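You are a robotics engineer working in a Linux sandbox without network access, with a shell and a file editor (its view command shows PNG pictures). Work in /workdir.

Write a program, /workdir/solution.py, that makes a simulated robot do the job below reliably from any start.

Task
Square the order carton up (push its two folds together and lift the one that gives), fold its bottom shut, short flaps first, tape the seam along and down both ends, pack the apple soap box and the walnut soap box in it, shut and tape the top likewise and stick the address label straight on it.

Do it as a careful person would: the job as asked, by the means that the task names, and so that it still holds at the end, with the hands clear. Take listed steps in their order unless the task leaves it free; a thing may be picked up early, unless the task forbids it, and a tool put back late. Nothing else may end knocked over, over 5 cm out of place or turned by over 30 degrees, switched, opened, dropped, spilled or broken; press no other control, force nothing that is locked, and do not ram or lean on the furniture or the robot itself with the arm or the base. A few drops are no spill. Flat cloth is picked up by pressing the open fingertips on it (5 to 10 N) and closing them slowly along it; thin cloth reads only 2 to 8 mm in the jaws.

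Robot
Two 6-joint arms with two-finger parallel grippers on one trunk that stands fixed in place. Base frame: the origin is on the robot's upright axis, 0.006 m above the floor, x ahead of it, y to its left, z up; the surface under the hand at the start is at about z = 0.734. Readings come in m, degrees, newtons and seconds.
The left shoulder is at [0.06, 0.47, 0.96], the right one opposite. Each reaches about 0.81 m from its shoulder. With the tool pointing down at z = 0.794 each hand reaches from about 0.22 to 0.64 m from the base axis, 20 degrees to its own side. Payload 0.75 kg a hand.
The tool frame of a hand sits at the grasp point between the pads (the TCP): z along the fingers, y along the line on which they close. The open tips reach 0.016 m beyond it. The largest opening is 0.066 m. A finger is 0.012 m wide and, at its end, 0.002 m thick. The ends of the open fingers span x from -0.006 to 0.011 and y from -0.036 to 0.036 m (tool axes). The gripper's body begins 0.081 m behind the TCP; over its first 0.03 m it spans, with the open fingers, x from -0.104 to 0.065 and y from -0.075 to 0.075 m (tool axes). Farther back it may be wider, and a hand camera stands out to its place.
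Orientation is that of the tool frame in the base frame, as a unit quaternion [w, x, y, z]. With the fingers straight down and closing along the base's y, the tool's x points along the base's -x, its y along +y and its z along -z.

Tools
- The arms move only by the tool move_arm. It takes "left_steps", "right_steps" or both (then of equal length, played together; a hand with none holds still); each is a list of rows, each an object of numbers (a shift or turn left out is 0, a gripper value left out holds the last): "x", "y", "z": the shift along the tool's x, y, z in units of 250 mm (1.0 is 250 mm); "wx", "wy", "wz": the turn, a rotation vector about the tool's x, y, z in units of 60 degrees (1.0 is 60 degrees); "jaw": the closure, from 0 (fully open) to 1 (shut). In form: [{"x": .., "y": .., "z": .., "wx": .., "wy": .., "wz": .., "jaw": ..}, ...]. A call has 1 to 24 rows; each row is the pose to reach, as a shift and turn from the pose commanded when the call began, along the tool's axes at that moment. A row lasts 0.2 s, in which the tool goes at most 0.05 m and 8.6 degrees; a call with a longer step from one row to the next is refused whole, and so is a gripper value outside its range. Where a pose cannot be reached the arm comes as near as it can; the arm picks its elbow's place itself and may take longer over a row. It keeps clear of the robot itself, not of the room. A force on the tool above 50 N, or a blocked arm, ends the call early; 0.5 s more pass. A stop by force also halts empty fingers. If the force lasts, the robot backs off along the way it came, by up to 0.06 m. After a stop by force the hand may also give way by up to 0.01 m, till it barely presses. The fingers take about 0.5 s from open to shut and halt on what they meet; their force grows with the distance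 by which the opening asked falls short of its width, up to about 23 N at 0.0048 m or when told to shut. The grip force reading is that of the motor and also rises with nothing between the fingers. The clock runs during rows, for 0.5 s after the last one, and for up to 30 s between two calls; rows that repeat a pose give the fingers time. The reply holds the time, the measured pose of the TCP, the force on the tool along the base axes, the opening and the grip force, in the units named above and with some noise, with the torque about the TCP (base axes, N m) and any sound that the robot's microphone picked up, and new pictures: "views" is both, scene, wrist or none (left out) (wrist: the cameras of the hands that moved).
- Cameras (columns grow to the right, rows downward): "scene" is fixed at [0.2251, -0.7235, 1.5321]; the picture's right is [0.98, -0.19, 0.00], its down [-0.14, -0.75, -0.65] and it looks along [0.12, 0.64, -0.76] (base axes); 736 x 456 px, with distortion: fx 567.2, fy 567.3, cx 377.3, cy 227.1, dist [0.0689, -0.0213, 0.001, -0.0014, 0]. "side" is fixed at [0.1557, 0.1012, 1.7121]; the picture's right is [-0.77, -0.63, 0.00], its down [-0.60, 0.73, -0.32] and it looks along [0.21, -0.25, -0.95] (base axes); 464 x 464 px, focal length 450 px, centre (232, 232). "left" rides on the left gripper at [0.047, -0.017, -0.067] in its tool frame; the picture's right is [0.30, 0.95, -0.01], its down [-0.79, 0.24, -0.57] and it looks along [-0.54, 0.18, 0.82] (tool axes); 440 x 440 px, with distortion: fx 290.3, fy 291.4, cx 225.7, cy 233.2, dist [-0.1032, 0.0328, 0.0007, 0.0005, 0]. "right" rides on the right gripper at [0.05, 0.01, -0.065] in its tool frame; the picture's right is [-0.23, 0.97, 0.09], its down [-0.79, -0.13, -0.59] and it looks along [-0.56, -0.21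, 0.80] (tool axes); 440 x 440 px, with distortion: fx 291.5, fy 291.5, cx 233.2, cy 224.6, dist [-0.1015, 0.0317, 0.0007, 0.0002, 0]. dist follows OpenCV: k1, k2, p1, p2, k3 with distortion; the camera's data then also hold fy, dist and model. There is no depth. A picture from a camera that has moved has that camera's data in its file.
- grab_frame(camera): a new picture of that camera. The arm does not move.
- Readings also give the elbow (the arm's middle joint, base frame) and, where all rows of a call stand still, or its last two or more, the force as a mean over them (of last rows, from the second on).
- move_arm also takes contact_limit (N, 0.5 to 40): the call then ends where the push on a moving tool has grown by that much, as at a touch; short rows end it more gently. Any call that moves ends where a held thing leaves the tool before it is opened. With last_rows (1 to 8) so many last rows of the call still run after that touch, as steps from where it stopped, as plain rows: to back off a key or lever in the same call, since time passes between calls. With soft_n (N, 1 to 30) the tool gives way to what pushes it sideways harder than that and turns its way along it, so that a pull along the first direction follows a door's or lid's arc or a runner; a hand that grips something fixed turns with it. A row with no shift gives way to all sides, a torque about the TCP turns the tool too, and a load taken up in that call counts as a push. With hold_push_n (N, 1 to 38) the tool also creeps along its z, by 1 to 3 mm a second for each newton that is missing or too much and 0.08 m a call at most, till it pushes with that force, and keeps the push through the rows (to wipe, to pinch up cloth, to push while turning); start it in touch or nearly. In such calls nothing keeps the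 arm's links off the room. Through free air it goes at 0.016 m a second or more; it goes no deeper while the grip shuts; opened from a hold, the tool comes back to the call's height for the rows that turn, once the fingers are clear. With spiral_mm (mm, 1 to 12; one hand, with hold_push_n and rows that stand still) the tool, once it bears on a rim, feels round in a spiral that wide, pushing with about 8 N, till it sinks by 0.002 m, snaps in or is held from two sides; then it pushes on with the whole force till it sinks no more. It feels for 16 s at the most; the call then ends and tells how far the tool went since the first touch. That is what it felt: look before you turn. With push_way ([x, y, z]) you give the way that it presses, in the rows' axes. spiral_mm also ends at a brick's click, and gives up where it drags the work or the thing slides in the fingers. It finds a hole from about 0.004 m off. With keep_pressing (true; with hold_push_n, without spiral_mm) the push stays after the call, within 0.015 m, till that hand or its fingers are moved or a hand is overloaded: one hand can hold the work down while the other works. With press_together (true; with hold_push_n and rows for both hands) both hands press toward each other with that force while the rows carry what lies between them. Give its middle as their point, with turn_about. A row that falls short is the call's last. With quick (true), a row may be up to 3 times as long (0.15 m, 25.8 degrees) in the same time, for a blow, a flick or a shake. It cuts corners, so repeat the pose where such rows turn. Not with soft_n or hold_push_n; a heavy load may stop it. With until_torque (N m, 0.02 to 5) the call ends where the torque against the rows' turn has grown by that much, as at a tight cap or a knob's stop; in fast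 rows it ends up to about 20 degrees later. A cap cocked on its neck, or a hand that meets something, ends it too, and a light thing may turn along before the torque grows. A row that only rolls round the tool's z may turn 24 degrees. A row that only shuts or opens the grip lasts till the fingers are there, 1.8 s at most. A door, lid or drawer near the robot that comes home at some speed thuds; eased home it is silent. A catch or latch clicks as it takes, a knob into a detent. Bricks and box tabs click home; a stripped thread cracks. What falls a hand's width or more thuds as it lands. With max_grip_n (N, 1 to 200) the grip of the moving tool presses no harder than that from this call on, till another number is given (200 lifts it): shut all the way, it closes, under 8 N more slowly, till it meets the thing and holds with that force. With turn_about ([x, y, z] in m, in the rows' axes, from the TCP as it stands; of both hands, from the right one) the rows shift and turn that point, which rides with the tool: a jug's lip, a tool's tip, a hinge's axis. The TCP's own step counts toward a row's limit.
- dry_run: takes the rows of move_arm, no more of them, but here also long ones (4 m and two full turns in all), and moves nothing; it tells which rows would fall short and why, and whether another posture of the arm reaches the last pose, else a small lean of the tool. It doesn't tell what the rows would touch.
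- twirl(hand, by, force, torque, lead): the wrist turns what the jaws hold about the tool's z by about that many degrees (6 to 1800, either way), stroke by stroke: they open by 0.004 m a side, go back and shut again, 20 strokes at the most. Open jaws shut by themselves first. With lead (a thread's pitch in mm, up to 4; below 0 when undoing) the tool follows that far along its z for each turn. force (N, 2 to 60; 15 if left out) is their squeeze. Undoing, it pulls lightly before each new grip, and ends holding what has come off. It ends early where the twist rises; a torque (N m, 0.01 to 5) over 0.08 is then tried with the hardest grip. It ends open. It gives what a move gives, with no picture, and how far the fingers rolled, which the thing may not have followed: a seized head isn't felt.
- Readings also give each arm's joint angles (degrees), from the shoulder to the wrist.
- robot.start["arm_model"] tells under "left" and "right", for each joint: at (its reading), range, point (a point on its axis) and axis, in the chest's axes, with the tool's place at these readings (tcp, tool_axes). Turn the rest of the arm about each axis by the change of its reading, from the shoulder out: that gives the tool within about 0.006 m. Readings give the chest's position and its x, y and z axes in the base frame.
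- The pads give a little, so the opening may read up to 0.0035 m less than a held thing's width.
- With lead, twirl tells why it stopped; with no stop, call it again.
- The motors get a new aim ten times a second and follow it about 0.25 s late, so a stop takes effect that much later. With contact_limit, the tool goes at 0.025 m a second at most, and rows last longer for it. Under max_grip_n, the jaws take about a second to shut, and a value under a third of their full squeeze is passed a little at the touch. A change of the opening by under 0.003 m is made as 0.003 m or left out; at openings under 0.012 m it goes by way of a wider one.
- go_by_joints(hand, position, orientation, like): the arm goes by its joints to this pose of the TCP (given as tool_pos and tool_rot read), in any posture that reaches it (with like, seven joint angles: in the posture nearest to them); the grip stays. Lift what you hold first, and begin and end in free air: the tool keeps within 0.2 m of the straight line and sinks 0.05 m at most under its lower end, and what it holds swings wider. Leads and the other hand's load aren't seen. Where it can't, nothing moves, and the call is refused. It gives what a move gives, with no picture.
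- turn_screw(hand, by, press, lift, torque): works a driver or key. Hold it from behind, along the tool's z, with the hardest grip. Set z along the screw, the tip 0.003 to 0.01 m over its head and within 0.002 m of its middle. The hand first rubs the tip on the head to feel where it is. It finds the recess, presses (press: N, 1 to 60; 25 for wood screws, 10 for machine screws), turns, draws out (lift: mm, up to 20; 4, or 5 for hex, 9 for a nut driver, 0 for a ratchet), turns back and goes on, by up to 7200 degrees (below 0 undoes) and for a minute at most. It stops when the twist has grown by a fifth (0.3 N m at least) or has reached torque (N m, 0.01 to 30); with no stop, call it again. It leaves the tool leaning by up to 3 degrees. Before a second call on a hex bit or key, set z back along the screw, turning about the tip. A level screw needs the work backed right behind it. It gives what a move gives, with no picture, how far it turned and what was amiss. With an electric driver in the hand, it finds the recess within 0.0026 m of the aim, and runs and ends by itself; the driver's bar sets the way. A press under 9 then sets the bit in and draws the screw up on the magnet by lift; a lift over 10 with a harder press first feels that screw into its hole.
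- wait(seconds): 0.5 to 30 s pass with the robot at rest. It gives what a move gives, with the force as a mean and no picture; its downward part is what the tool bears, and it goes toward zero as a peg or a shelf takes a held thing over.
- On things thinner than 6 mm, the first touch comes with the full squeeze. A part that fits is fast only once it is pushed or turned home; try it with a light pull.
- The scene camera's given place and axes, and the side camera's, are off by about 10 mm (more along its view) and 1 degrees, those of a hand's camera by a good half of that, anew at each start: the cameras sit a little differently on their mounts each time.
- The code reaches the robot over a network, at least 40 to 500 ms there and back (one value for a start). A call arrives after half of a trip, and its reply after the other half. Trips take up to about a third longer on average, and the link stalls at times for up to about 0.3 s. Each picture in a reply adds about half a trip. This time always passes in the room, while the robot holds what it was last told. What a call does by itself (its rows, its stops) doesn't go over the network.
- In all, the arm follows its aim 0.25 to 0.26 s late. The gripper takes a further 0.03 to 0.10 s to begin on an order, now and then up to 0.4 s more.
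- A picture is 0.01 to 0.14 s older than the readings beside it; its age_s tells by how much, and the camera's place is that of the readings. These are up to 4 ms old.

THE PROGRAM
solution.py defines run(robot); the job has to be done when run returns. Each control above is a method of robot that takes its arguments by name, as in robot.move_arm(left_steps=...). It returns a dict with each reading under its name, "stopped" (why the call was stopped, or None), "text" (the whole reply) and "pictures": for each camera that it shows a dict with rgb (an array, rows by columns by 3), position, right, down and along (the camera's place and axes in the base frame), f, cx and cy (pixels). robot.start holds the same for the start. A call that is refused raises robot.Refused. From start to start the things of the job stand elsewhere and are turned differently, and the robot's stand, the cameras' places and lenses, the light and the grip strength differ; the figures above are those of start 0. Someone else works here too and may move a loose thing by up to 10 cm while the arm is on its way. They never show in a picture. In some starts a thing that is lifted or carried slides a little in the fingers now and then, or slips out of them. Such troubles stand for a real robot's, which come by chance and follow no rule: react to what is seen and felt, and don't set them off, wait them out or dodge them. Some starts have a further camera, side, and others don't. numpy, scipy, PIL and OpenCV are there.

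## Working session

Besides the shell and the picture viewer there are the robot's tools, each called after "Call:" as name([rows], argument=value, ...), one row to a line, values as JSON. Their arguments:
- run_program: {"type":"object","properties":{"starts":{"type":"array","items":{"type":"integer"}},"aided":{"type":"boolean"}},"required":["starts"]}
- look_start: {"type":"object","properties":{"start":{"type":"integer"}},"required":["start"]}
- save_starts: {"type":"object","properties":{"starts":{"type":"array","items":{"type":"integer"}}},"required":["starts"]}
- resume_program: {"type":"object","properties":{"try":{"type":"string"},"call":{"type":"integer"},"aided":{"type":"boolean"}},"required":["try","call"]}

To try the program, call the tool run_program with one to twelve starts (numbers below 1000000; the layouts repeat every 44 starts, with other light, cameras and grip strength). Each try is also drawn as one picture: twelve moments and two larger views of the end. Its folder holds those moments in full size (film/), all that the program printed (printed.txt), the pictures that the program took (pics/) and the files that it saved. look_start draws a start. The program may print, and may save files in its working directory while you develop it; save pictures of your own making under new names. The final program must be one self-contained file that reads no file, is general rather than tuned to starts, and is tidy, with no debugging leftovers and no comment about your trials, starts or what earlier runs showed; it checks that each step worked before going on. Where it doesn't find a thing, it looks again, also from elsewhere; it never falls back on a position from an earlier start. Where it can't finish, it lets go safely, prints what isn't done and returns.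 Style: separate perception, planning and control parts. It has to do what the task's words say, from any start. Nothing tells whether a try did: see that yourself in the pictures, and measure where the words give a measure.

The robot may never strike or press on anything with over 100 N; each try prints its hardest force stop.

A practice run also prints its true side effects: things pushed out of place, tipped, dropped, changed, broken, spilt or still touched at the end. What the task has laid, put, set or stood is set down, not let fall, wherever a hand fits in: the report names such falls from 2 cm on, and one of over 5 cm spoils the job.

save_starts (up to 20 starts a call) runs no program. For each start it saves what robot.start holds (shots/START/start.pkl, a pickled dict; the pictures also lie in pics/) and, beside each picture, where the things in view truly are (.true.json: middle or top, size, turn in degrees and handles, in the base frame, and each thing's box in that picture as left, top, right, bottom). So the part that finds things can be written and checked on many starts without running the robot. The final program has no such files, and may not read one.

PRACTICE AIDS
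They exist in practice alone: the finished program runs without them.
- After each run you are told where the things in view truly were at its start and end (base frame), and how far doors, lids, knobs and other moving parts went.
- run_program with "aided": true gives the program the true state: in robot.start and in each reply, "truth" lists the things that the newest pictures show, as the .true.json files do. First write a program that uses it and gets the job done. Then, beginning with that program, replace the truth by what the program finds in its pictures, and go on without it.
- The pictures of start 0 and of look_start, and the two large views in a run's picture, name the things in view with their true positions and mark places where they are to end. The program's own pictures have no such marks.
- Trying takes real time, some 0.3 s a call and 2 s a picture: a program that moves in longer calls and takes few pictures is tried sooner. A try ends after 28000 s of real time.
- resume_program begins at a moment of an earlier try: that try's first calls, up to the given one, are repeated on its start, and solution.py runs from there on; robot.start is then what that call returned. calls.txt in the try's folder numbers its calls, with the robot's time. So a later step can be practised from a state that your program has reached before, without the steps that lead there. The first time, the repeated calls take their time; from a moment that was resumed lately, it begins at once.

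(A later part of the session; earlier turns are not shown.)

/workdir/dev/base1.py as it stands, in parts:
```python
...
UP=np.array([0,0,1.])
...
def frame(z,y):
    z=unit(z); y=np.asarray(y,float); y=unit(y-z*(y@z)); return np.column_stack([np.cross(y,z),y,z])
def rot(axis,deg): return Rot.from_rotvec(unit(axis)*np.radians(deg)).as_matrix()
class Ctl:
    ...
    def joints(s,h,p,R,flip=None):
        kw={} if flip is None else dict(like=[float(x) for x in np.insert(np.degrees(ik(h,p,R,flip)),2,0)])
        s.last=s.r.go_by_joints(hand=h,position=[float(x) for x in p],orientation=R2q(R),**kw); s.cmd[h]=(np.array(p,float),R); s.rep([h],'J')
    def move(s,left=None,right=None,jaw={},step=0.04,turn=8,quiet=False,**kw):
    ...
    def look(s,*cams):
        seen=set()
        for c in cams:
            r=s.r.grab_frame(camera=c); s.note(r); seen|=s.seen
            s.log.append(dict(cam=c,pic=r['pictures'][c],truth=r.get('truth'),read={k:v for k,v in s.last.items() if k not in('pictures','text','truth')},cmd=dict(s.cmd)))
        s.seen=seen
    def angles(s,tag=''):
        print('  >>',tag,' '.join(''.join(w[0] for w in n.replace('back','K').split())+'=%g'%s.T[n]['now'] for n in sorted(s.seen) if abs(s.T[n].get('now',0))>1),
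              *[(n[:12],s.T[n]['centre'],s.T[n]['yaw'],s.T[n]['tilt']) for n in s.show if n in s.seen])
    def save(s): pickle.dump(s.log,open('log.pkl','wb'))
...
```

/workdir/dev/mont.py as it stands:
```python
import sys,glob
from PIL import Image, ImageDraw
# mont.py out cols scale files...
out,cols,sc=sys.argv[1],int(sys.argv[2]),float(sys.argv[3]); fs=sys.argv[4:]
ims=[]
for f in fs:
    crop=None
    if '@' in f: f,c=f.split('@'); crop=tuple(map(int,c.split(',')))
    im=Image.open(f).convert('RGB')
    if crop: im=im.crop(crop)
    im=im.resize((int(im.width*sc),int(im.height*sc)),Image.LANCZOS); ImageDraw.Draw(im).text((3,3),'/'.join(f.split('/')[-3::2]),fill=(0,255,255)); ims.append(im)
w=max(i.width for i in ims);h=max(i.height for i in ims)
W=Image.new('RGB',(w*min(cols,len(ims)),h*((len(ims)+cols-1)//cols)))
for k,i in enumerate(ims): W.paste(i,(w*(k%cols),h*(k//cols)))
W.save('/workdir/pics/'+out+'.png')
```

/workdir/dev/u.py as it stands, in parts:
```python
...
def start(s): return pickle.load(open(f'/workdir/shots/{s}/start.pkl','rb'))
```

Call:
resume_program(try="012_start3", call=58, aided=true)

```text
start 3: the program ran to its end; ended at 110 s after 21 calls; force stops 0; side effects: none; picture: runs/013_start3/film.png
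truly, at the start (base frame, m): order carton middle [0.403, -0.085, 0.739], turned -82.0 degrees; apple soap box middle [0.366, 0.352, 0.752], turned -157.0 degrees; order carton inside top [0.359, -0.091, 0.816], turned -82.0 degrees; walnut soap box middle [0.364, 0.217, 0.752], turned 119.0 degrees; address label middle [0.533, 0.14, 0.813], turned -75.0 degrees; order carton left bottom flap middle [0.314, -0.062, 0.746], turned to 0.0 degrees (shut 90.0, open 0.0); order carton left wall middle [0.398, -0.05, 0.746], turned to 2.0 degrees (shut 90.0, open 0.0); order carton front bottom flap middle [0.316, -0.098, 0.739], turned to 0.0 degrees (shut 90.0, open 0.0); order carton left top flap middle [0.482, -0.038, 0.746], turned to 0.0 degrees (shut 90.0, open 0.0); order carton front top flap middle [0.491, -0.072, 0.739], turned to 0.0 degrees (shut 90.0, open 0.0); order carton back bottom flap middle [0.337, -0.246, 0.748], turned to 0.0 degrees (shut 90.0, open 0.0); order carton back wall middle [0.425, -0.233, 0.748], turned to 178.0 degrees (shut 90.0, open 0.0); label feeder middle [0.558, 0.146, 0.775], turned -75.0 degrees; order carton right bottom flap middle [0.346, -0.28, 0.742], turned to -0.0 degrees (shut 90.0, open 0.0); order carton right wall middle [0.43, -0.268, 0.742], turned to 2.0 degrees (shut 90.0, open 0.0); order carton back top flap middle [0.513, -0.22, 0.748], turned to 0.0 degrees (shut 90.0, open 0.0)
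truly, at the end (base frame, m): order carton middle [0.404, -0.12, 0.739], turned -89.0 degrees; apple soap box middle [0.366, 0.352, 0.752], turned -157.0 degrees; walnut soap box middle [0.364, 0.233, 0.752], turned 117.0 degrees; address label middle [0.533, 0.14, 0.813], turned -75.0 degrees; order carton left wall middle [0.403, -0.031, 0.813], turned to 72.2 degrees (shut 90.0, open 0.0); order carton left bottom flap middle [0.318, -0.032, 0.813], turned to -0.0 degrees (shut 90.0, open 0.0); order carton right wall middle [0.405, -0.255, 0.812], turned to 72.2 degrees (shut 90.0, open 0.0); order carton right top flap middle [0.49, -0.254, 0.812], turned to 0.2 degrees (shut 90.0, open 0.0); order carton left top flap middle [0.488, -0.03, 0.813], turned to 0.0 degrees (shut 90.0, open 0.0); order carton right bottom flap middle [0.32, -0.255, 0.812], turned to 1.3 degrees (shut 90.0, open 0.0); order carton back wall middle [0.404, -0.166, 0.886], turned to 107.8 degrees (shut 90.0, open 0.0); order carton back top flap middle [0.493, -0.165, 0.886], turned to 0.1 degrees (shut 90.0, open 0.0); order carton front bottom flap middle [0.315, -0.121, 0.74], turned to 0.9 degrees (shut 90.0, open 0.0); order carton back bottom flap middle [0.316, -0.166, 0.886], turned to 0.1 degrees (shut 90.0, open 0.0); order carton front top flap middle [0.493, -0.119, 0.74], turned to 1.0 degrees (shut 90.0, open 0.0); red tape gun middle [0.504, -0.495, 0.766], turned 11.0 degrees
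truly, parts that move: order carton left bottom flap turns from 90 (shut) to 0 (open) degrees: 0 at the start, 0 to 0 on the way, -0 at the end; order carton left wall turns from 90 (shut) to 0 (open) degrees: 2 at the start, 2 to 134.4 on the way, 72.2 at the end; order carton front bottom flap turns from 90 (shut) to 0 (open) degrees: 0 at the start, 0 to 1.3 on the way, 0.9 at the end; order carton left top flap turns from 90 (shut) to 0 (open) degrees: 0 at the start, 0 to 0 on the way, 0 at the end; order carton front top flap turns from 90 (shut) to 0 (open) degrees: 0 at the start, 0 to 1.1 on the way, 1 at the end; order carton back bottom flap turns from 90 (shut) to 0 (open) degrees: 0 at the start, 0 to 0.1 on the way, 0.1 at the end; order carton back wall turns from 90 (shut) to 0 (open) degrees: 178 at the start, 45.6 to 178 on the way, 107.8 at the end; order carton right bottom flap turns from 90 (shut) to 0 (open) degrees: -0 at the start, -0 to 1.6 on the way, 1.3 at the end
  >> released Kw=79.2 lw=100.8 rw=100.8 ('order carton', [0.408, -0.169, 0.758], -78.0, 9)
  >> wait Kw=79.2 lw=100.8 rw=100.8 ('order carton', [0.408, -0.169, 0.759], -78.0, 9)
J l at [0.368 0.004 0.896] err [ 2.  2. -4.] [0.5 0.3 0.2] F [0.9, -2.2, 2.4] gap 0.0 t 94.7  
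J r at [ 0.437 -0.324  0.898] err [ 1.  0. -2.] [-0.5 -0.2  0.1] F [1.8, 1.3, 2.4] gap 0.0657 t 98.1  
 l at [ 0.364 -0.003  0.812] err [-4.  5. -8.] [ 1.4  0.6 -0.3] F [-1.6, 3.5, 2.5] gap 0.0657 t 99.3  
 r at [ 0.428 -0.311  0.817] err [-3. -6. -3.] [-0.2  0.8  0.3] F [-4.8, -1.3, 3.0] gap 0.0657 t 99.3  
 l at [ 0.377 -0.039  0.808] err [ -0.   9. -11.] [1.4 0.5 0.4] F [-3.9, 8.7, 3.7] gap 0.0657 t 101.1  
 r at [ 0.428 -0.274  0.812] err [  5. -10.  -7.] [-0.6  0.4 -1.1] F [4.9, -4.4, -4.0] gap 0.0657 t 101.1  
  >> pressed Kw=96.4 fbf=1.2 ftf=1.1 lw=83.6 rbf=1.6 rw=83.6 ('order carton', [0.447, -0.144, 0.741], -75.0, 1)
 l at [ 0.387 -0.041  0.885] err [  0.   5. -10.] [1.1 0.5 0.3] F [-4.5, 6.0, 2.5] gap 0.0657 t 106.2  
 r at [ 0.431 -0.267  0.887] err [-2. -5. -8.] [-0.6  0.6 -0.6] F [-7.8, -2.5, 1.6] gap 0.0657 t 106.2  
  >> turned Kw=125.4 ftf=1.1 lw=54.6 rbf=1.3 rw=54.6 ('order carton', [0.397, -0.113, 0.771], -95.0, 17)
 l at [ 0.389 -0.041  0.859] err [ 2.  5. -9.] [1.1 0.8 0.5] F [-4.1, 6.0, 3.1] gap 0.0657 t 107.7  
 r at [ 0.43  -0.266  0.864] err [-2. -4. -4.] [-0.3  1.  -0.4] F [-7.5, -1.9, 2.2] gap 0.0657 t 107.7  
  >> down Kw=125.9 ftf=1.1 lw=54.1 rbf=1.3 rw=54.1 ('order carton', [0.396, -0.121, 0.772], -95.0, 17)
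 l at [0.373 0.007 0.848] err [ -3.   2. -20.] [ 1.6  1.6 -0.2] F [5.6, -5.1, -4.3] gap 0.0657 t 109.6  
 r at [ 0.44  -0.312  0.863] err [-3.  1. -5.] [-0.3  1.  -0.3] F [-7.6, 0.4, 1.5] gap 0.0657 t 109.6  
  >> free Kw=107.8 lw=72.2 rbf=1.3 rw=72.2 ('order carton', [0.404, -0.12, 0.739], -89.0, 0)
{'name': 'order carton', 'centre': [0.404, -0.12, 0.739], 'size': [0.22, 0.101, 0.004], 'yaw': -89.0, 'tilt': 0, 'foot_top_z': [0.737, 0.741]} {'name': 'order carton left wall', 'centre': [0.403, -0.031, 0.813], 'moves': 'turns', 'axis': [-1.0, -0.01, 0.0], 'pivot': [0.403, -0.056, 0.884], 'now': 72.2, 'shut_open': [90.0, 0.0]} {'name': 'order carton left bottom flap', 'centre': [0.318, -0.032, 0.813], 'handles': [[0.289, -0.039, 0.836]], 'moves': 'turns', 'axis': [0.0, -0.31, 0.95], 'pivot': [0.356, -0.032, 0.813], 'now': -0.0, 'shut_open': [90.0, 0.0]}
```

```bash
cd /workdir; python3 dev/mont.py a 4 1.2 $(ls runs/013_start3/pics/*scene.png | grep -v 000_ | tail -7 | sed 's/$/@150,150,550,456/')
```

```text
(no output)
```

View /workdir/pics/a.png

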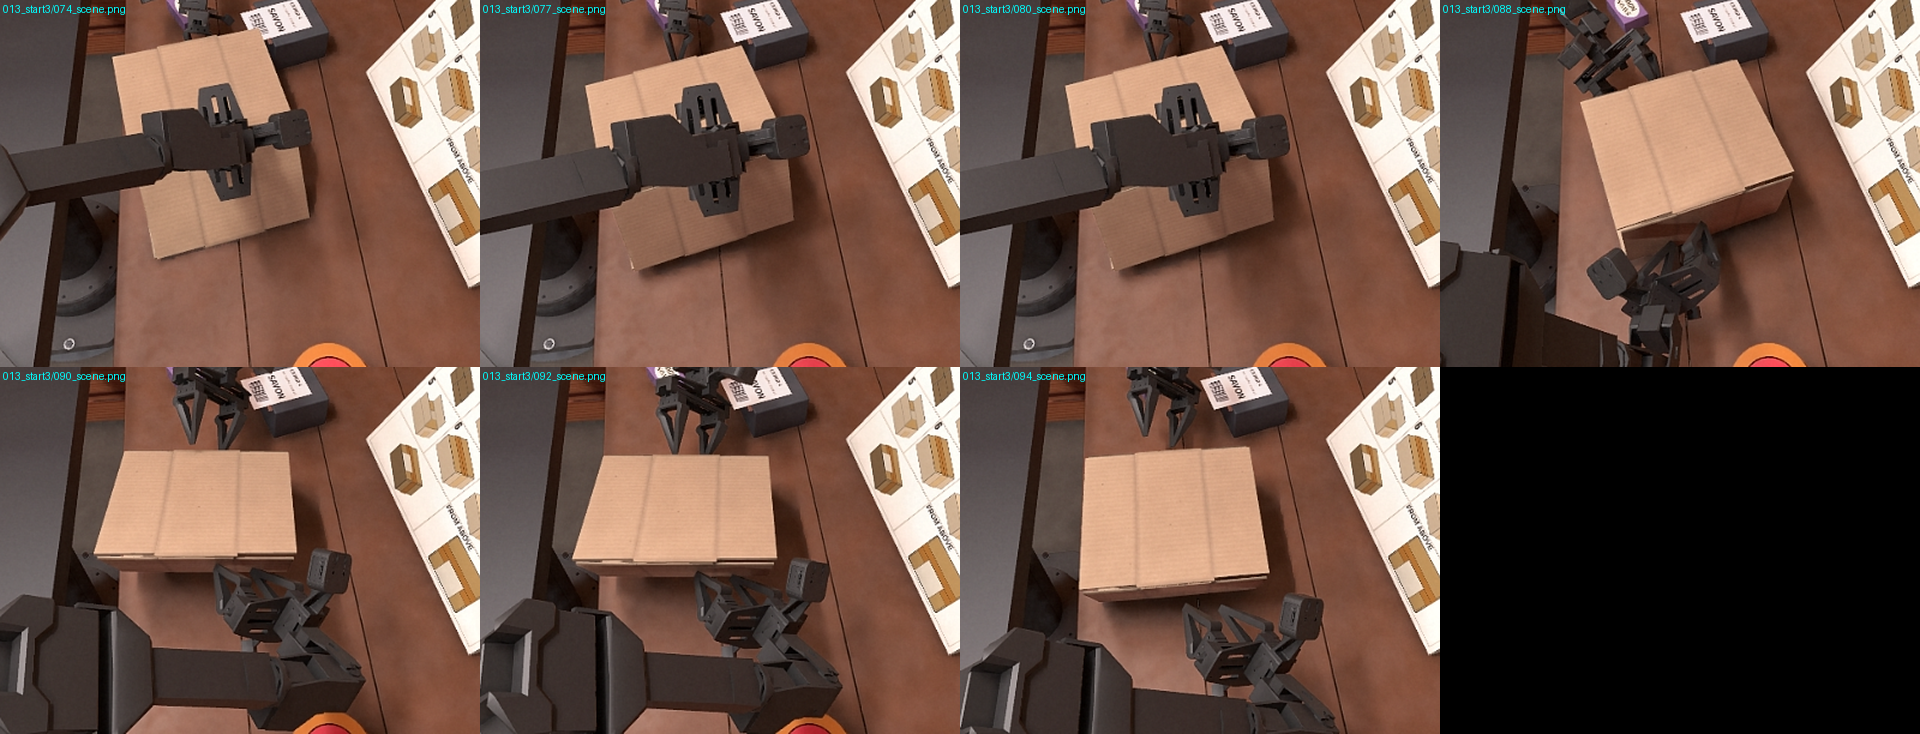

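```bash
cd /workdir; tail -6 runs/013_start3/calls.txt | tr '\n' ';'
cat dev/base1.py > solution.py; cat >> solution.py <<'EOF'
def run(robot):
    c=Ctl(robot); c.look('scene'); zt=0.737
    def fr():
        T=c.T['order carton']; a=np.radians(T['yaw']+90)
        ex=np.array([np.cos(a),np.sin(a),0]); ey=np.cross(UP,ex); o=np.array([*T['centre'][:2],zt])
        return ex,ey,lambda x,y,z:o+ex*x+ey*y+UP*z
    ex,ey,P=fr(); th=np.radians(c.T['left wall']['now']); m=P(0,-.075*np.cos(th),.004+.075*np.sin(th)+.006)
    def pose(s,a,half,m,b=np.radians(25)):
        R=rot(ey,a)@frame(-s*ey*np.cos(b)-UP*np.sin(b),s*ex); return m+s*ey*half-R[:,2]*.014,R
    c.joints('left',*pose(1,-45,.15,m+UP*.03),flip=True); c.joints('right',*pose(-1,-45,.17,m+UP*.03),flip=True)
    c.move(left=pose(1,-45,.135,m),right=pose(-1,-45,.135,m),jaw={'left':0,'right':0},quiet=True)
    H=.092
    c.move(left=pose(1,-45,H,m),right=pose(-1,-45,H,m),step=.008); c.look('scene');c.angles('pressed')
    for part in (((-45,.03),(-40,.06)),((-20,.085),(0,.09)),((20,.095),(40,.085),(45,.075))):
        seq=lambda s:[pose(s,a,H,m+UP*h) for a,h in part]
        c.move(left=seq(1),right=seq(-1),step=.015,turn=6); c.look('scene');c.angles('turned')
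    m2=m.copy(); m2[2]=zt+.128
    c.move(left=pose(1,45,H,m2),right=pose(-1,45,H,m2),step=.008); c.look('scene');c.angles('down')
    c.move(left=pose(1,45,.15,m2),right=pose(-1,45,.15,m2),step=.01,quiet=True); c.look('scene','side','left','right');c.angles('free')
    print(c.T['left wall'],c.T['left bottom flap'])
EOF
```

```text
74 107.8 s grab_frame;75 109.6 s move_arm;76 109.7 s grab_frame;77 109.8 s grab_frame;78 109.9 s grab_frame;79 110.0 s grab_frame;
```

Call:
resume_program(try="013_start3", call=76, aided=true)

```text
start 3: the program ran to its end; ended at 128 s after 19 calls; force stops 0; side effects: order label is still touched; picture: runs/014_start3/film.png
truly, at the start (base frame, m): order carton middle [0.403, -0.085, 0.739], turned -82.0 degrees; apple soap box middle [0.366, 0.352, 0.752], turned -157.0 degrees; order carton inside top [0.359, -0.091, 0.816], turned -82.0 degrees; walnut soap box middle [0.364, 0.217, 0.752], turned 119.0 degrees; address label middle [0.533, 0.14, 0.813], turned -75.0 degrees; order carton left bottom flap middle [0.314, -0.062, 0.746], turned to 0.0 degrees (shut 90.0, open 0.0); order carton left wall middle [0.398, -0.05, 0.746], turned to 2.0 degrees (shut 90.0, open 0.0); order carton front bottom flap middle [0.316, -0.098, 0.739], turned to 0.0 degrees (shut 90.0, open 0.0); order carton left top flap middle [0.482, -0.038, 0.746], turned to 0.0 degrees (shut 90.0, open 0.0); order carton front top flap middle [0.491, -0.072, 0.739], turned to 0.0 degrees (shut 90.0, open 0.0); order carton back bottom flap middle [0.337, -0.246, 0.748], turned to 0.0 degrees (shut 90.0, open 0.0); order carton back wall middle [0.425, -0.233, 0.748], turned to 178.0 degrees (shut 90.0, open 0.0);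 label feeder middle [0.558, 0.146, 0.775], turned -75.0 degrees; order carton right bottom flap middle [0.346, -0.28, 0.742], turned to -0.0 degrees (shut 90.0, open 0.0); order carton right wall middle [0.43, -0.268, 0.742], turned to 2.0 degrees (shut 90.0, open 0.0); order carton back top flap middle [0.513, -0.22, 0.748], turned to 0.0 degrees (shut 90.0, open 0.0)
truly, at the end (base frame, m): apple soap box middle [0.366, 0.352, 0.752], turned -157.0 degrees; order carton inside top [0.341, 0.015, 0.816], turned -107.0 degrees; walnut soap box middle [0.364, 0.233, 0.752], turned 117.0 degrees; address label middle [0.533, 0.14, 0.813], turned -75.0 degrees; order carton left wall middle [0.398, 0.051, 0.788], turned to 36.8 degrees (shut 90.0, open 0.0); order carton left top flap middle [0.479, 0.025, 0.787], turned to 1.2 degrees (shut 90.0, open 0.0); order carton front top flap middle [0.468, -0.024, 0.74], turned to 0.5 degrees (shut 90.0, open 0.0); order carton left bottom flap middle [0.317, 0.076, 0.788], turned to -0.0 degrees (shut 90.0, open 0.0); order carton right top flap middle [0.414, -0.186, 0.785], turned to 0.9 degrees (shut 90.0, open 0.0); order carton back wall middle [0.348, -0.112, 0.833], turned to 143.2 degrees (shut 90.0, open 0.0); order carton back top flap middle [0.433, -0.139, 0.833], turned to -0.7 degrees (shut 90.0, open 0.0); order carton front bottom flap middle [0.298, 0.028, 0.74], turned to 1.0 degrees (shut 90.0, open 0.0); order carton right wall middle [0.333, -0.161, 0.785], turned to 36.8 degrees (shut 90.0, open 0.0); order carton back bottom flap middle [0.263, -0.086, 0.833], turned to 0.1 degrees (shut 90.0, open 0.0); label feeder middle [0.558, 0.146, 0.775], turned -75.0 degrees; red tape gun middle [0.504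, -0.495, 0.766], turned 11.0 degrees
truly, parts that move: order carton left bottom flap turns from 90 (shut) to 0 (open) degrees: 0 at the start, 0 to 0 on the way, -0 at the end; order carton left wall turns from 90 (shut) to 0 (open) degrees: 2 at the start, 2 to 130.1 on the way, 36.8 at the end; order carton front bottom flap turns from 90 (shut) to 0 (open) degrees: 0 at the start, 0 to 1.3 on the way, 1 at the end; order carton left top flap turns from 90 (shut) to 0 (open) degrees: 0 at the start, 0 to 1.2 on the way, 1.2 at the end; order carton front top flap turns from 90 (shut) to 0 (open) degrees: 0 at the start, 0 to 1.2 on the way, 0.5 at the end; order carton back bottom flap turns from 90 (shut) to 0 (open) degrees: 0 at the start, 0 to 0.1 on the way, 0.1 at the end; order carton back wall turns from 90 (shut) to 0 (open) degrees: 178 at the start, 49.9 to 178 on the way, 143.2 at the end; order carton right bottom flap turns from 90 (shut) to 0 (open) degrees: -0 at the start, -0 to 1.3 on the way, 1 at the end
J l at [0.4   0.024 0.834] err [ -1.   3. -18.] [1.4 1.4 0. ] F [4.2, -4.3, -5.8] gap 0.0657 t 112.2  
J r at [ 0.398 -0.323  0.845] err [-2.  1. -8.] [-0.   1.3  0.3] F [4.5, -1.2, -5.2] gap 0.0657 t 114.5  
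 l at [ 0.412 -0.02   0.81 ] err [ 11.  17. -12.] [1.5 0.5 1.5] F [-5.2, 13.1, 4.5] gap 0.0654 t 117.2  
 r at [ 0.406 -0.262  0.82 ] err [  5. -15.  -2.] [-0.2  0.7 -2.4] F [-5.4, -9.5, 8.6] gap 0.0651 t 117.2  
  >> pressed Kw=99.5 lw=80.5 rbf=1.2 rw=80.5 ('order carton', [0.408, -0.134, 0.739], -86.0, 0)
 l at [ 0.408 -0.025  0.858] err [  7.  12. -24.] [2.2 1.3 1.2] F [2.3, 0.5, -4.5] gap 0.0657 t 119.3  
 r at [ 0.401 -0.253  0.873] err [  0.  -7. -10.] [-0.3  1.3 -1.3] F [-0.8, -1.9, -4.0] gap 0.0657 t 119.3  
  >> turned Kw=115.4 ftf=1.1 lw=64.6 rbf=1.2 rw=64.6 ('order carton', [0.415, -0.131, 0.773], -89.0, 18)
 l at [ 0.404 -0.032  0.903] err [ -1.   5. -11.] [1.2 0.4 0.3] F [-6.6, 6.1, 0.5] gap 0.0657 t 121.6  
 r at [ 0.402 -0.249  0.908] err [-3. -3. -6.] [-0.5  0.4 -0.1] F [-5.8, -1.0, 1.4] gap 0.0657 t 121.6  
  >> turned Kw=126.7 ftf=1.1 lw=53.3 rbf=1.2 rw=53.3 ('order carton', [0.394, -0.109, 0.795], -86.0, 22)
 l at [ 0.408 -0.036  0.892] err [-1.  1. -5.] [0.5 0.  0. ] F [-5.9, 4.6, 4.8] gap 0.0654 t 124.2  
 r at [ 0.406 -0.249  0.892] err [-4. -3. -5.] [-0.6  0.5 -0.4] F [-6.1, -1.6, 1.0] gap 0.0657 t 124.2  
  >> turned Kw=145 ftf=1.2 lw=35 rbf=1.1 rw=35 ('order carton', [0.386, -0.052, 0.777], -104.0, 20)
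 l at [ 0.407 -0.035  0.864] err [-2.  2. -5.] [ 0.5  0.5 -0.2] F [-4.7, 4.5, 5.0] gap 0.0654 t 125.6  
 r at [ 0.404 -0.249  0.864] err [-5. -2. -5.] [-0.5  1.   0.2] F [-5.1, -2.5, 2.2] gap 0.0657 t 125.6  
  >> down Kw=161.7 ftf=1.1 lw=18.3 rw=18.3 ('order carton', [0.392, -0.021, 0.777], -103.0, 20)
  >> free Kw=143.2 ltf=1.2 lw=36.8 rw=36.8 ('order carton', [0.383, 0.002, 0.739], -107.0, 0)
{'name': 'order carton left wall', 'centre': [0.398, 0.051, 0.788], 'moves': 'turns', 'axis': [-0.96, 0.3, 0.0], 'pivot': [0.38, -0.007, 0.831], 'now': 36.8, 'shut_open': [90.0, 0.0]} {'name': 'order carton left bottom flap', 'centre': [0.317, 0.076, 0.788], 'handles': [[0.283, 0.067, 0.802]], 'moves': 'turns', 'axis': [-0.24, -0.76, 0.6], 'pivot': [0.354, 0.065, 0.788], 'now': -0.0, 'shut_open': [90.0, 0.0]}
```

```bash
cd /workdir; python3 dev/mont.py a 3 1.6 $(ls runs/014_start3/pics/*scene.png | grep -v 000_ | tail -6 | head -3| sed 's/$/@170,130,530,456/')
```

```text
(no output)
```

View /workdir/pics/a.png

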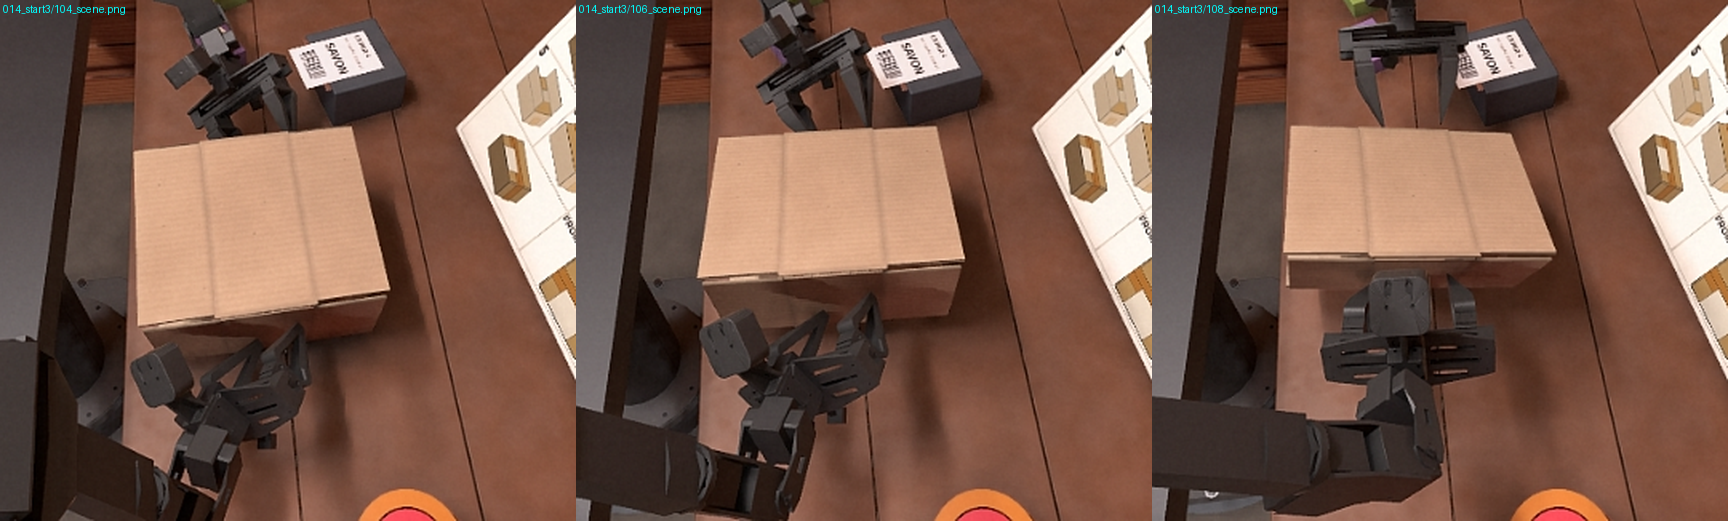

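```bash
cd /workdir; sed -n 76,84p runs/014_start3/calls.txt | tr '\n' ';'
cat dev/base1.py > solution.py; cat >> solution.py <<'EOF'
def run(robot):
    c=Ctl(robot); c.look('left','right'); zt=0.737
    for h,e,w in(('left',[11,17,-12],[1.5,.5,1.5]),('right',[5,-15,-2],[-.2,.7,-2.4])):
        p,R=c.pose(h); c.cmd[h]=(p-np.array(e)*1e-3,Rot.from_rotvec(-np.radians(w)).as_matrix()@R)
    ey=np.array([0,1.,0])
    for k in range(3):
        c.move(left=(c.cmd['left'][0]+UP*.015,None),right=(c.cmd['right'][0]+UP*.015,None),step=.003); c.look('left','right','scene'); c.angles()
    c.move(left=(c.cmd['left'][0]+ey*.06,None),right=(c.cmd['right'][0]-ey*.06,None),step=.01,quiet=True)
    c.move(left=(c.cmd['left'][0]+UP*.1,None),right=(c.cmd['right'][0]+UP*.1,None),quiet=True)
    cam=robot.start['pictures'].get('scene') or c.log[-1]['pic']; a=cam['along']; p=cam['position']+a*.42
    z=np.array(cam['right']); p=p+z*.1
    for y in (a,np.cross(a,z),-np.cross(a,z)):
        c.joints('right',p,frame(z,y)); c.look('scene')
    c.joints('right',p-z*.1-a*.08,frame(-a+z*.0,np.cross(a,z))); c.look('scene')
    c.save()
EOF
```

```text
76 109.7 s grab_frame;77 109.8 s grab_frame;78 112.2 s go_by_joints;79 114.5 s go_by_joints;80 115.5 s move_arm;81 117.2 s move_arm;82 117.3 s grab_frame;83 119.3 s move_arm;84 119.4 s grab_frame;
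```

Call:
resume_program(try="014_start3", call=82, aided=true)

```text
start 3: the program crashed; ended at 136 s after 23 calls; force stops 0; side effects: none; picture: runs/015_start3/film.png
truly, at the start (base frame, m): order carton middle [0.403, -0.085, 0.739], turned -82.0 degrees; apple soap box middle [0.366, 0.352, 0.752], turned -157.0 degrees; order carton inside top [0.359, -0.091, 0.816], turned -82.0 degrees; walnut soap box middle [0.364, 0.217, 0.752], turned 119.0 degrees; address label middle [0.533, 0.14, 0.813], turned -75.0 degrees; order carton left bottom flap middle [0.314, -0.062, 0.746], turned to 0.0 degrees (shut 90.0, open 0.0); order carton left wall middle [0.398, -0.05, 0.746], turned to 2.0 degrees (shut 90.0, open 0.0); order carton front bottom flap middle [0.316, -0.098, 0.739], turned to 0.0 degrees (shut 90.0, open 0.0); order carton left top flap middle [0.482, -0.038, 0.746], turned to 0.0 degrees (shut 90.0, open 0.0); order carton front top flap middle [0.491, -0.072, 0.739], turned to 0.0 degrees (shut 90.0, open 0.0); order carton back bottom flap middle [0.337, -0.246, 0.748], turned to 0.0 degrees (shut 90.0, open 0.0); order carton back wall middle [0.425, -0.233, 0.748], turned to 178.0 degrees (shut 90.0, open 0.0); label feeder middle [0.558, 0.146, 0.775], turned -75.0 degrees; order carton right bottom flap middle [0.346, -0.28, 0.742], turned to -0.0 degrees (shut 90.0, open 0.0); order carton right wall middle [0.43, -0.268, 0.742], turned to 2.0 degrees (shut 90.0, open 0.0); order carton back top flap middle [0.513, -0.22, 0.748], turned to 0.0 degrees (shut 90.0, open 0.0)
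truly, at the end (base frame, m): order carton middle [0.414, -0.137, 0.739], turned -93.0 degrees; apple soap box middle [0.366, 0.352, 0.752], turned -157.0 degrees; walnut soap box middle [0.364, 0.233, 0.752], turned 117.0 degrees; address label middle [0.533, 0.14, 0.813], turned -75.0 degrees; order carton left wall middle [0.42, -0.036, 0.816], turned to 81.4 degrees (shut 90.0, open 0.0); order carton left bottom flap middle [0.335, -0.031, 0.816], turned to 0.0 degrees (shut 90.0, open 0.0); order carton left top flap middle [0.505, -0.042, 0.816], turned to -0.0 degrees (shut 90.0, open 0.0); order carton back wall middle [0.413, -0.159, 0.891], turned to 98.6 degrees (shut 90.0, open 0.0); order carton back bottom flap middle [0.324, -0.154, 0.891], turned to 0.1 degrees (shut 90.0, open 0.0); order carton back top flap middle [0.502, -0.164, 0.891], turned to 0.2 degrees (shut 90.0, open 0.0); label feeder middle [0.558, 0.146, 0.775], turned -75.0 degrees; order carton front bottom flap middle [0.326, -0.132, 0.74], turned to 0.8 degrees (shut 90.0, open 0.0); order carton front top flap middle [0.503, -0.142, 0.74], turned to 0.9 degrees (shut 90.0, open 0.0); order carton right wall middle [0.407, -0.26, 0.815], turned to 81.4 degrees (shut 90.0, open 0.0); order carton right bottom flap middle [0.322, -0.254, 0.815], turned to 1.1 degrees (shut 90.0, open 0.0); order carton right top flap middle [0.492, -0.265, 0.815], turned to 0.3 degrees (shut 90.0, open 0.0)
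truly, parts that move: order carton left bottom flap turns from 90 (shut) to 0 (open) degrees: 0 at the start, 0 to 0 on the way, 0 at the end; order carton left wall turns from 90 (shut) to 0 (open) degrees: 2 at the start, 2 to 96.4 on the way, 81.4 at the end; order carton front bottom flap turns from 90 (shut) to 0 (open) degrees: 0 at the start, 0 to 0.8 on the way, 0.8 at the end; order carton left top flap turns from 90 (shut) to 0 (open) degrees: 0 at the start, 0 to 0 on the way, -0 at the end; order carton front top flap turns from 90 (shut) to 0 (open) degrees: 0 at the start, 0 to 1.1 on the way, 0.9 at the end; order carton back bottom flap turns from 90 (shut) to 0 (open) degrees: 0 at the start, 0 to 0.1 on the way, 0.1 at the end; order carton back wall turns from 90 (shut) to 0 (open) degrees: 178 at the start, 83.6 to 178 on the way, 98.6 at the end; order carton right bottom flap turns from 90 (shut) to 0 (open) degrees: -0 at the start, -0 to 1.2 on the way, 1.1 at the end
 l at [ 0.412 -0.02   0.809] err [ 11.  17. -29.] [2.5 1.4 1.6] F [3.3, 2.4, -6.9] gap 0.0657 t 119.4  
 r at [ 0.404 -0.256  0.827] err [  4. -10. -10.] [-0.8  0.9 -1.5] F [2.1, -5.5, -5.9] gap 0.0657 t 119.4  
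  >>  Kw=83.6 lw=96.4 rbf=1.2 rw=96.4 ('order carton', [0.419, -0.148, 0.742], -92.0, 2)
 l at [ 0.412 -0.02   0.823] err [ 11.  17. -29.] [2.6 1.1 1.5] F [4.9, 1.4, -8.3] gap 0.0657 t 121.5  
 r at [ 0.405 -0.256  0.842] err [  4.  -9. -10.] [-0.7  0.8 -1.4] F [2.9, -5.9, -6.3] gap 0.0657 t 121.5  
  >>  Kw=83.6 lw=96.4 rbf=1.2 rw=96.4 ('order carton', [0.42, -0.149, 0.756], -93.0, 3)
 l at [ 0.413 -0.02   0.839] err [ 12.  17. -28.] [2.6 1.  1.7] F [4.7, 1.8, -8.0] gap 0.0657 t 123.6  
 r at [ 0.405 -0.256  0.858] err [  4. -10.  -9.] [-0.6  0.6 -1.4] F [3.9, -5.6, -5.4] gap 0.0657 t 123.6  
  >>  Kw=83.6 lw=96.4 rbf=1.2 rw=96.4 ('order carton', [0.42, -0.149, 0.772], -93.0, 3)
J r at [ 0.555 -0.353  1.226] err [  6.   1. -21.] [-0.9  2.4 -0.1] F [0.6, -0.6, -2.4] gap 0.0657 t 129.6  
J r at [ 0.555 -0.352  1.228] err [  6.   2. -19.] [-0.8  2.  -0.2] F [-0.4, -0.4, -3.7] gap 0.0657 t 131.7  
J r at [ 0.554 -0.35   1.229] err [  5.   4. -18.] [-1.   2.   0.3] F [1.6, 0.3, -2.5] gap 0.0657 t 136.1  
Traceback (most recent call last):
  File "solution.py", line 103, in run
    c.joints('right',p-z*.1-a*.08,frame(-a+z*.0,np.cross(a,z))); c.look('scene')
    ~~~~~~~~^^^^^^^^^^^^^^^^^^^^^^^^^^^^^^^^^^^^^^^^^^^^^^^^^^^
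  File "solution.py", line 29, in joints
    s.last=s.r.go_by_joints(hand=h,position=[float(x) for x in p],orientation=R2q(R),**kw); s.cmd[h]=(np.array(p,float),R); s.rep([h],'J')
           ~~~~~~~~~~~~~~~~^^^^^^^^^^^^^^^^^^^^^^^^^^^^^^^^^^^^^^^^^^^^^^^^^^^^^^^^^^^^^^^
Refused: it found no way there; nothing moved
```

```bash
cd /workdir
ls runs/015_start3/pics | tr '\n' ' '; python3 dev/mont.py a 3 0.9 $(ls runs/015_start3/pics/*scene.png | tail -3) $(ls runs/015_start3/pics/*{left,right}.png | grep -v 000_ | sort | tail -2)
```

```text
106_scene.json 106_scene.png 107_left.json 107_left.png 108_right.json 108_right.png 110_left.json 110_left.png 111_right.json 111_right.png 112_scene.json 112_scene.png 114_left.json 114_left.png 115_right.json 115_right.png 116_scene.json 116_scene.png 118_left.json 118_left.png 119_right.json 119_right.png 120_scene.json 120_scene.png 124_scene.json 124_scene.png 126_scene.json 126_scene.png 128_scene.json 128_scene.png 
```

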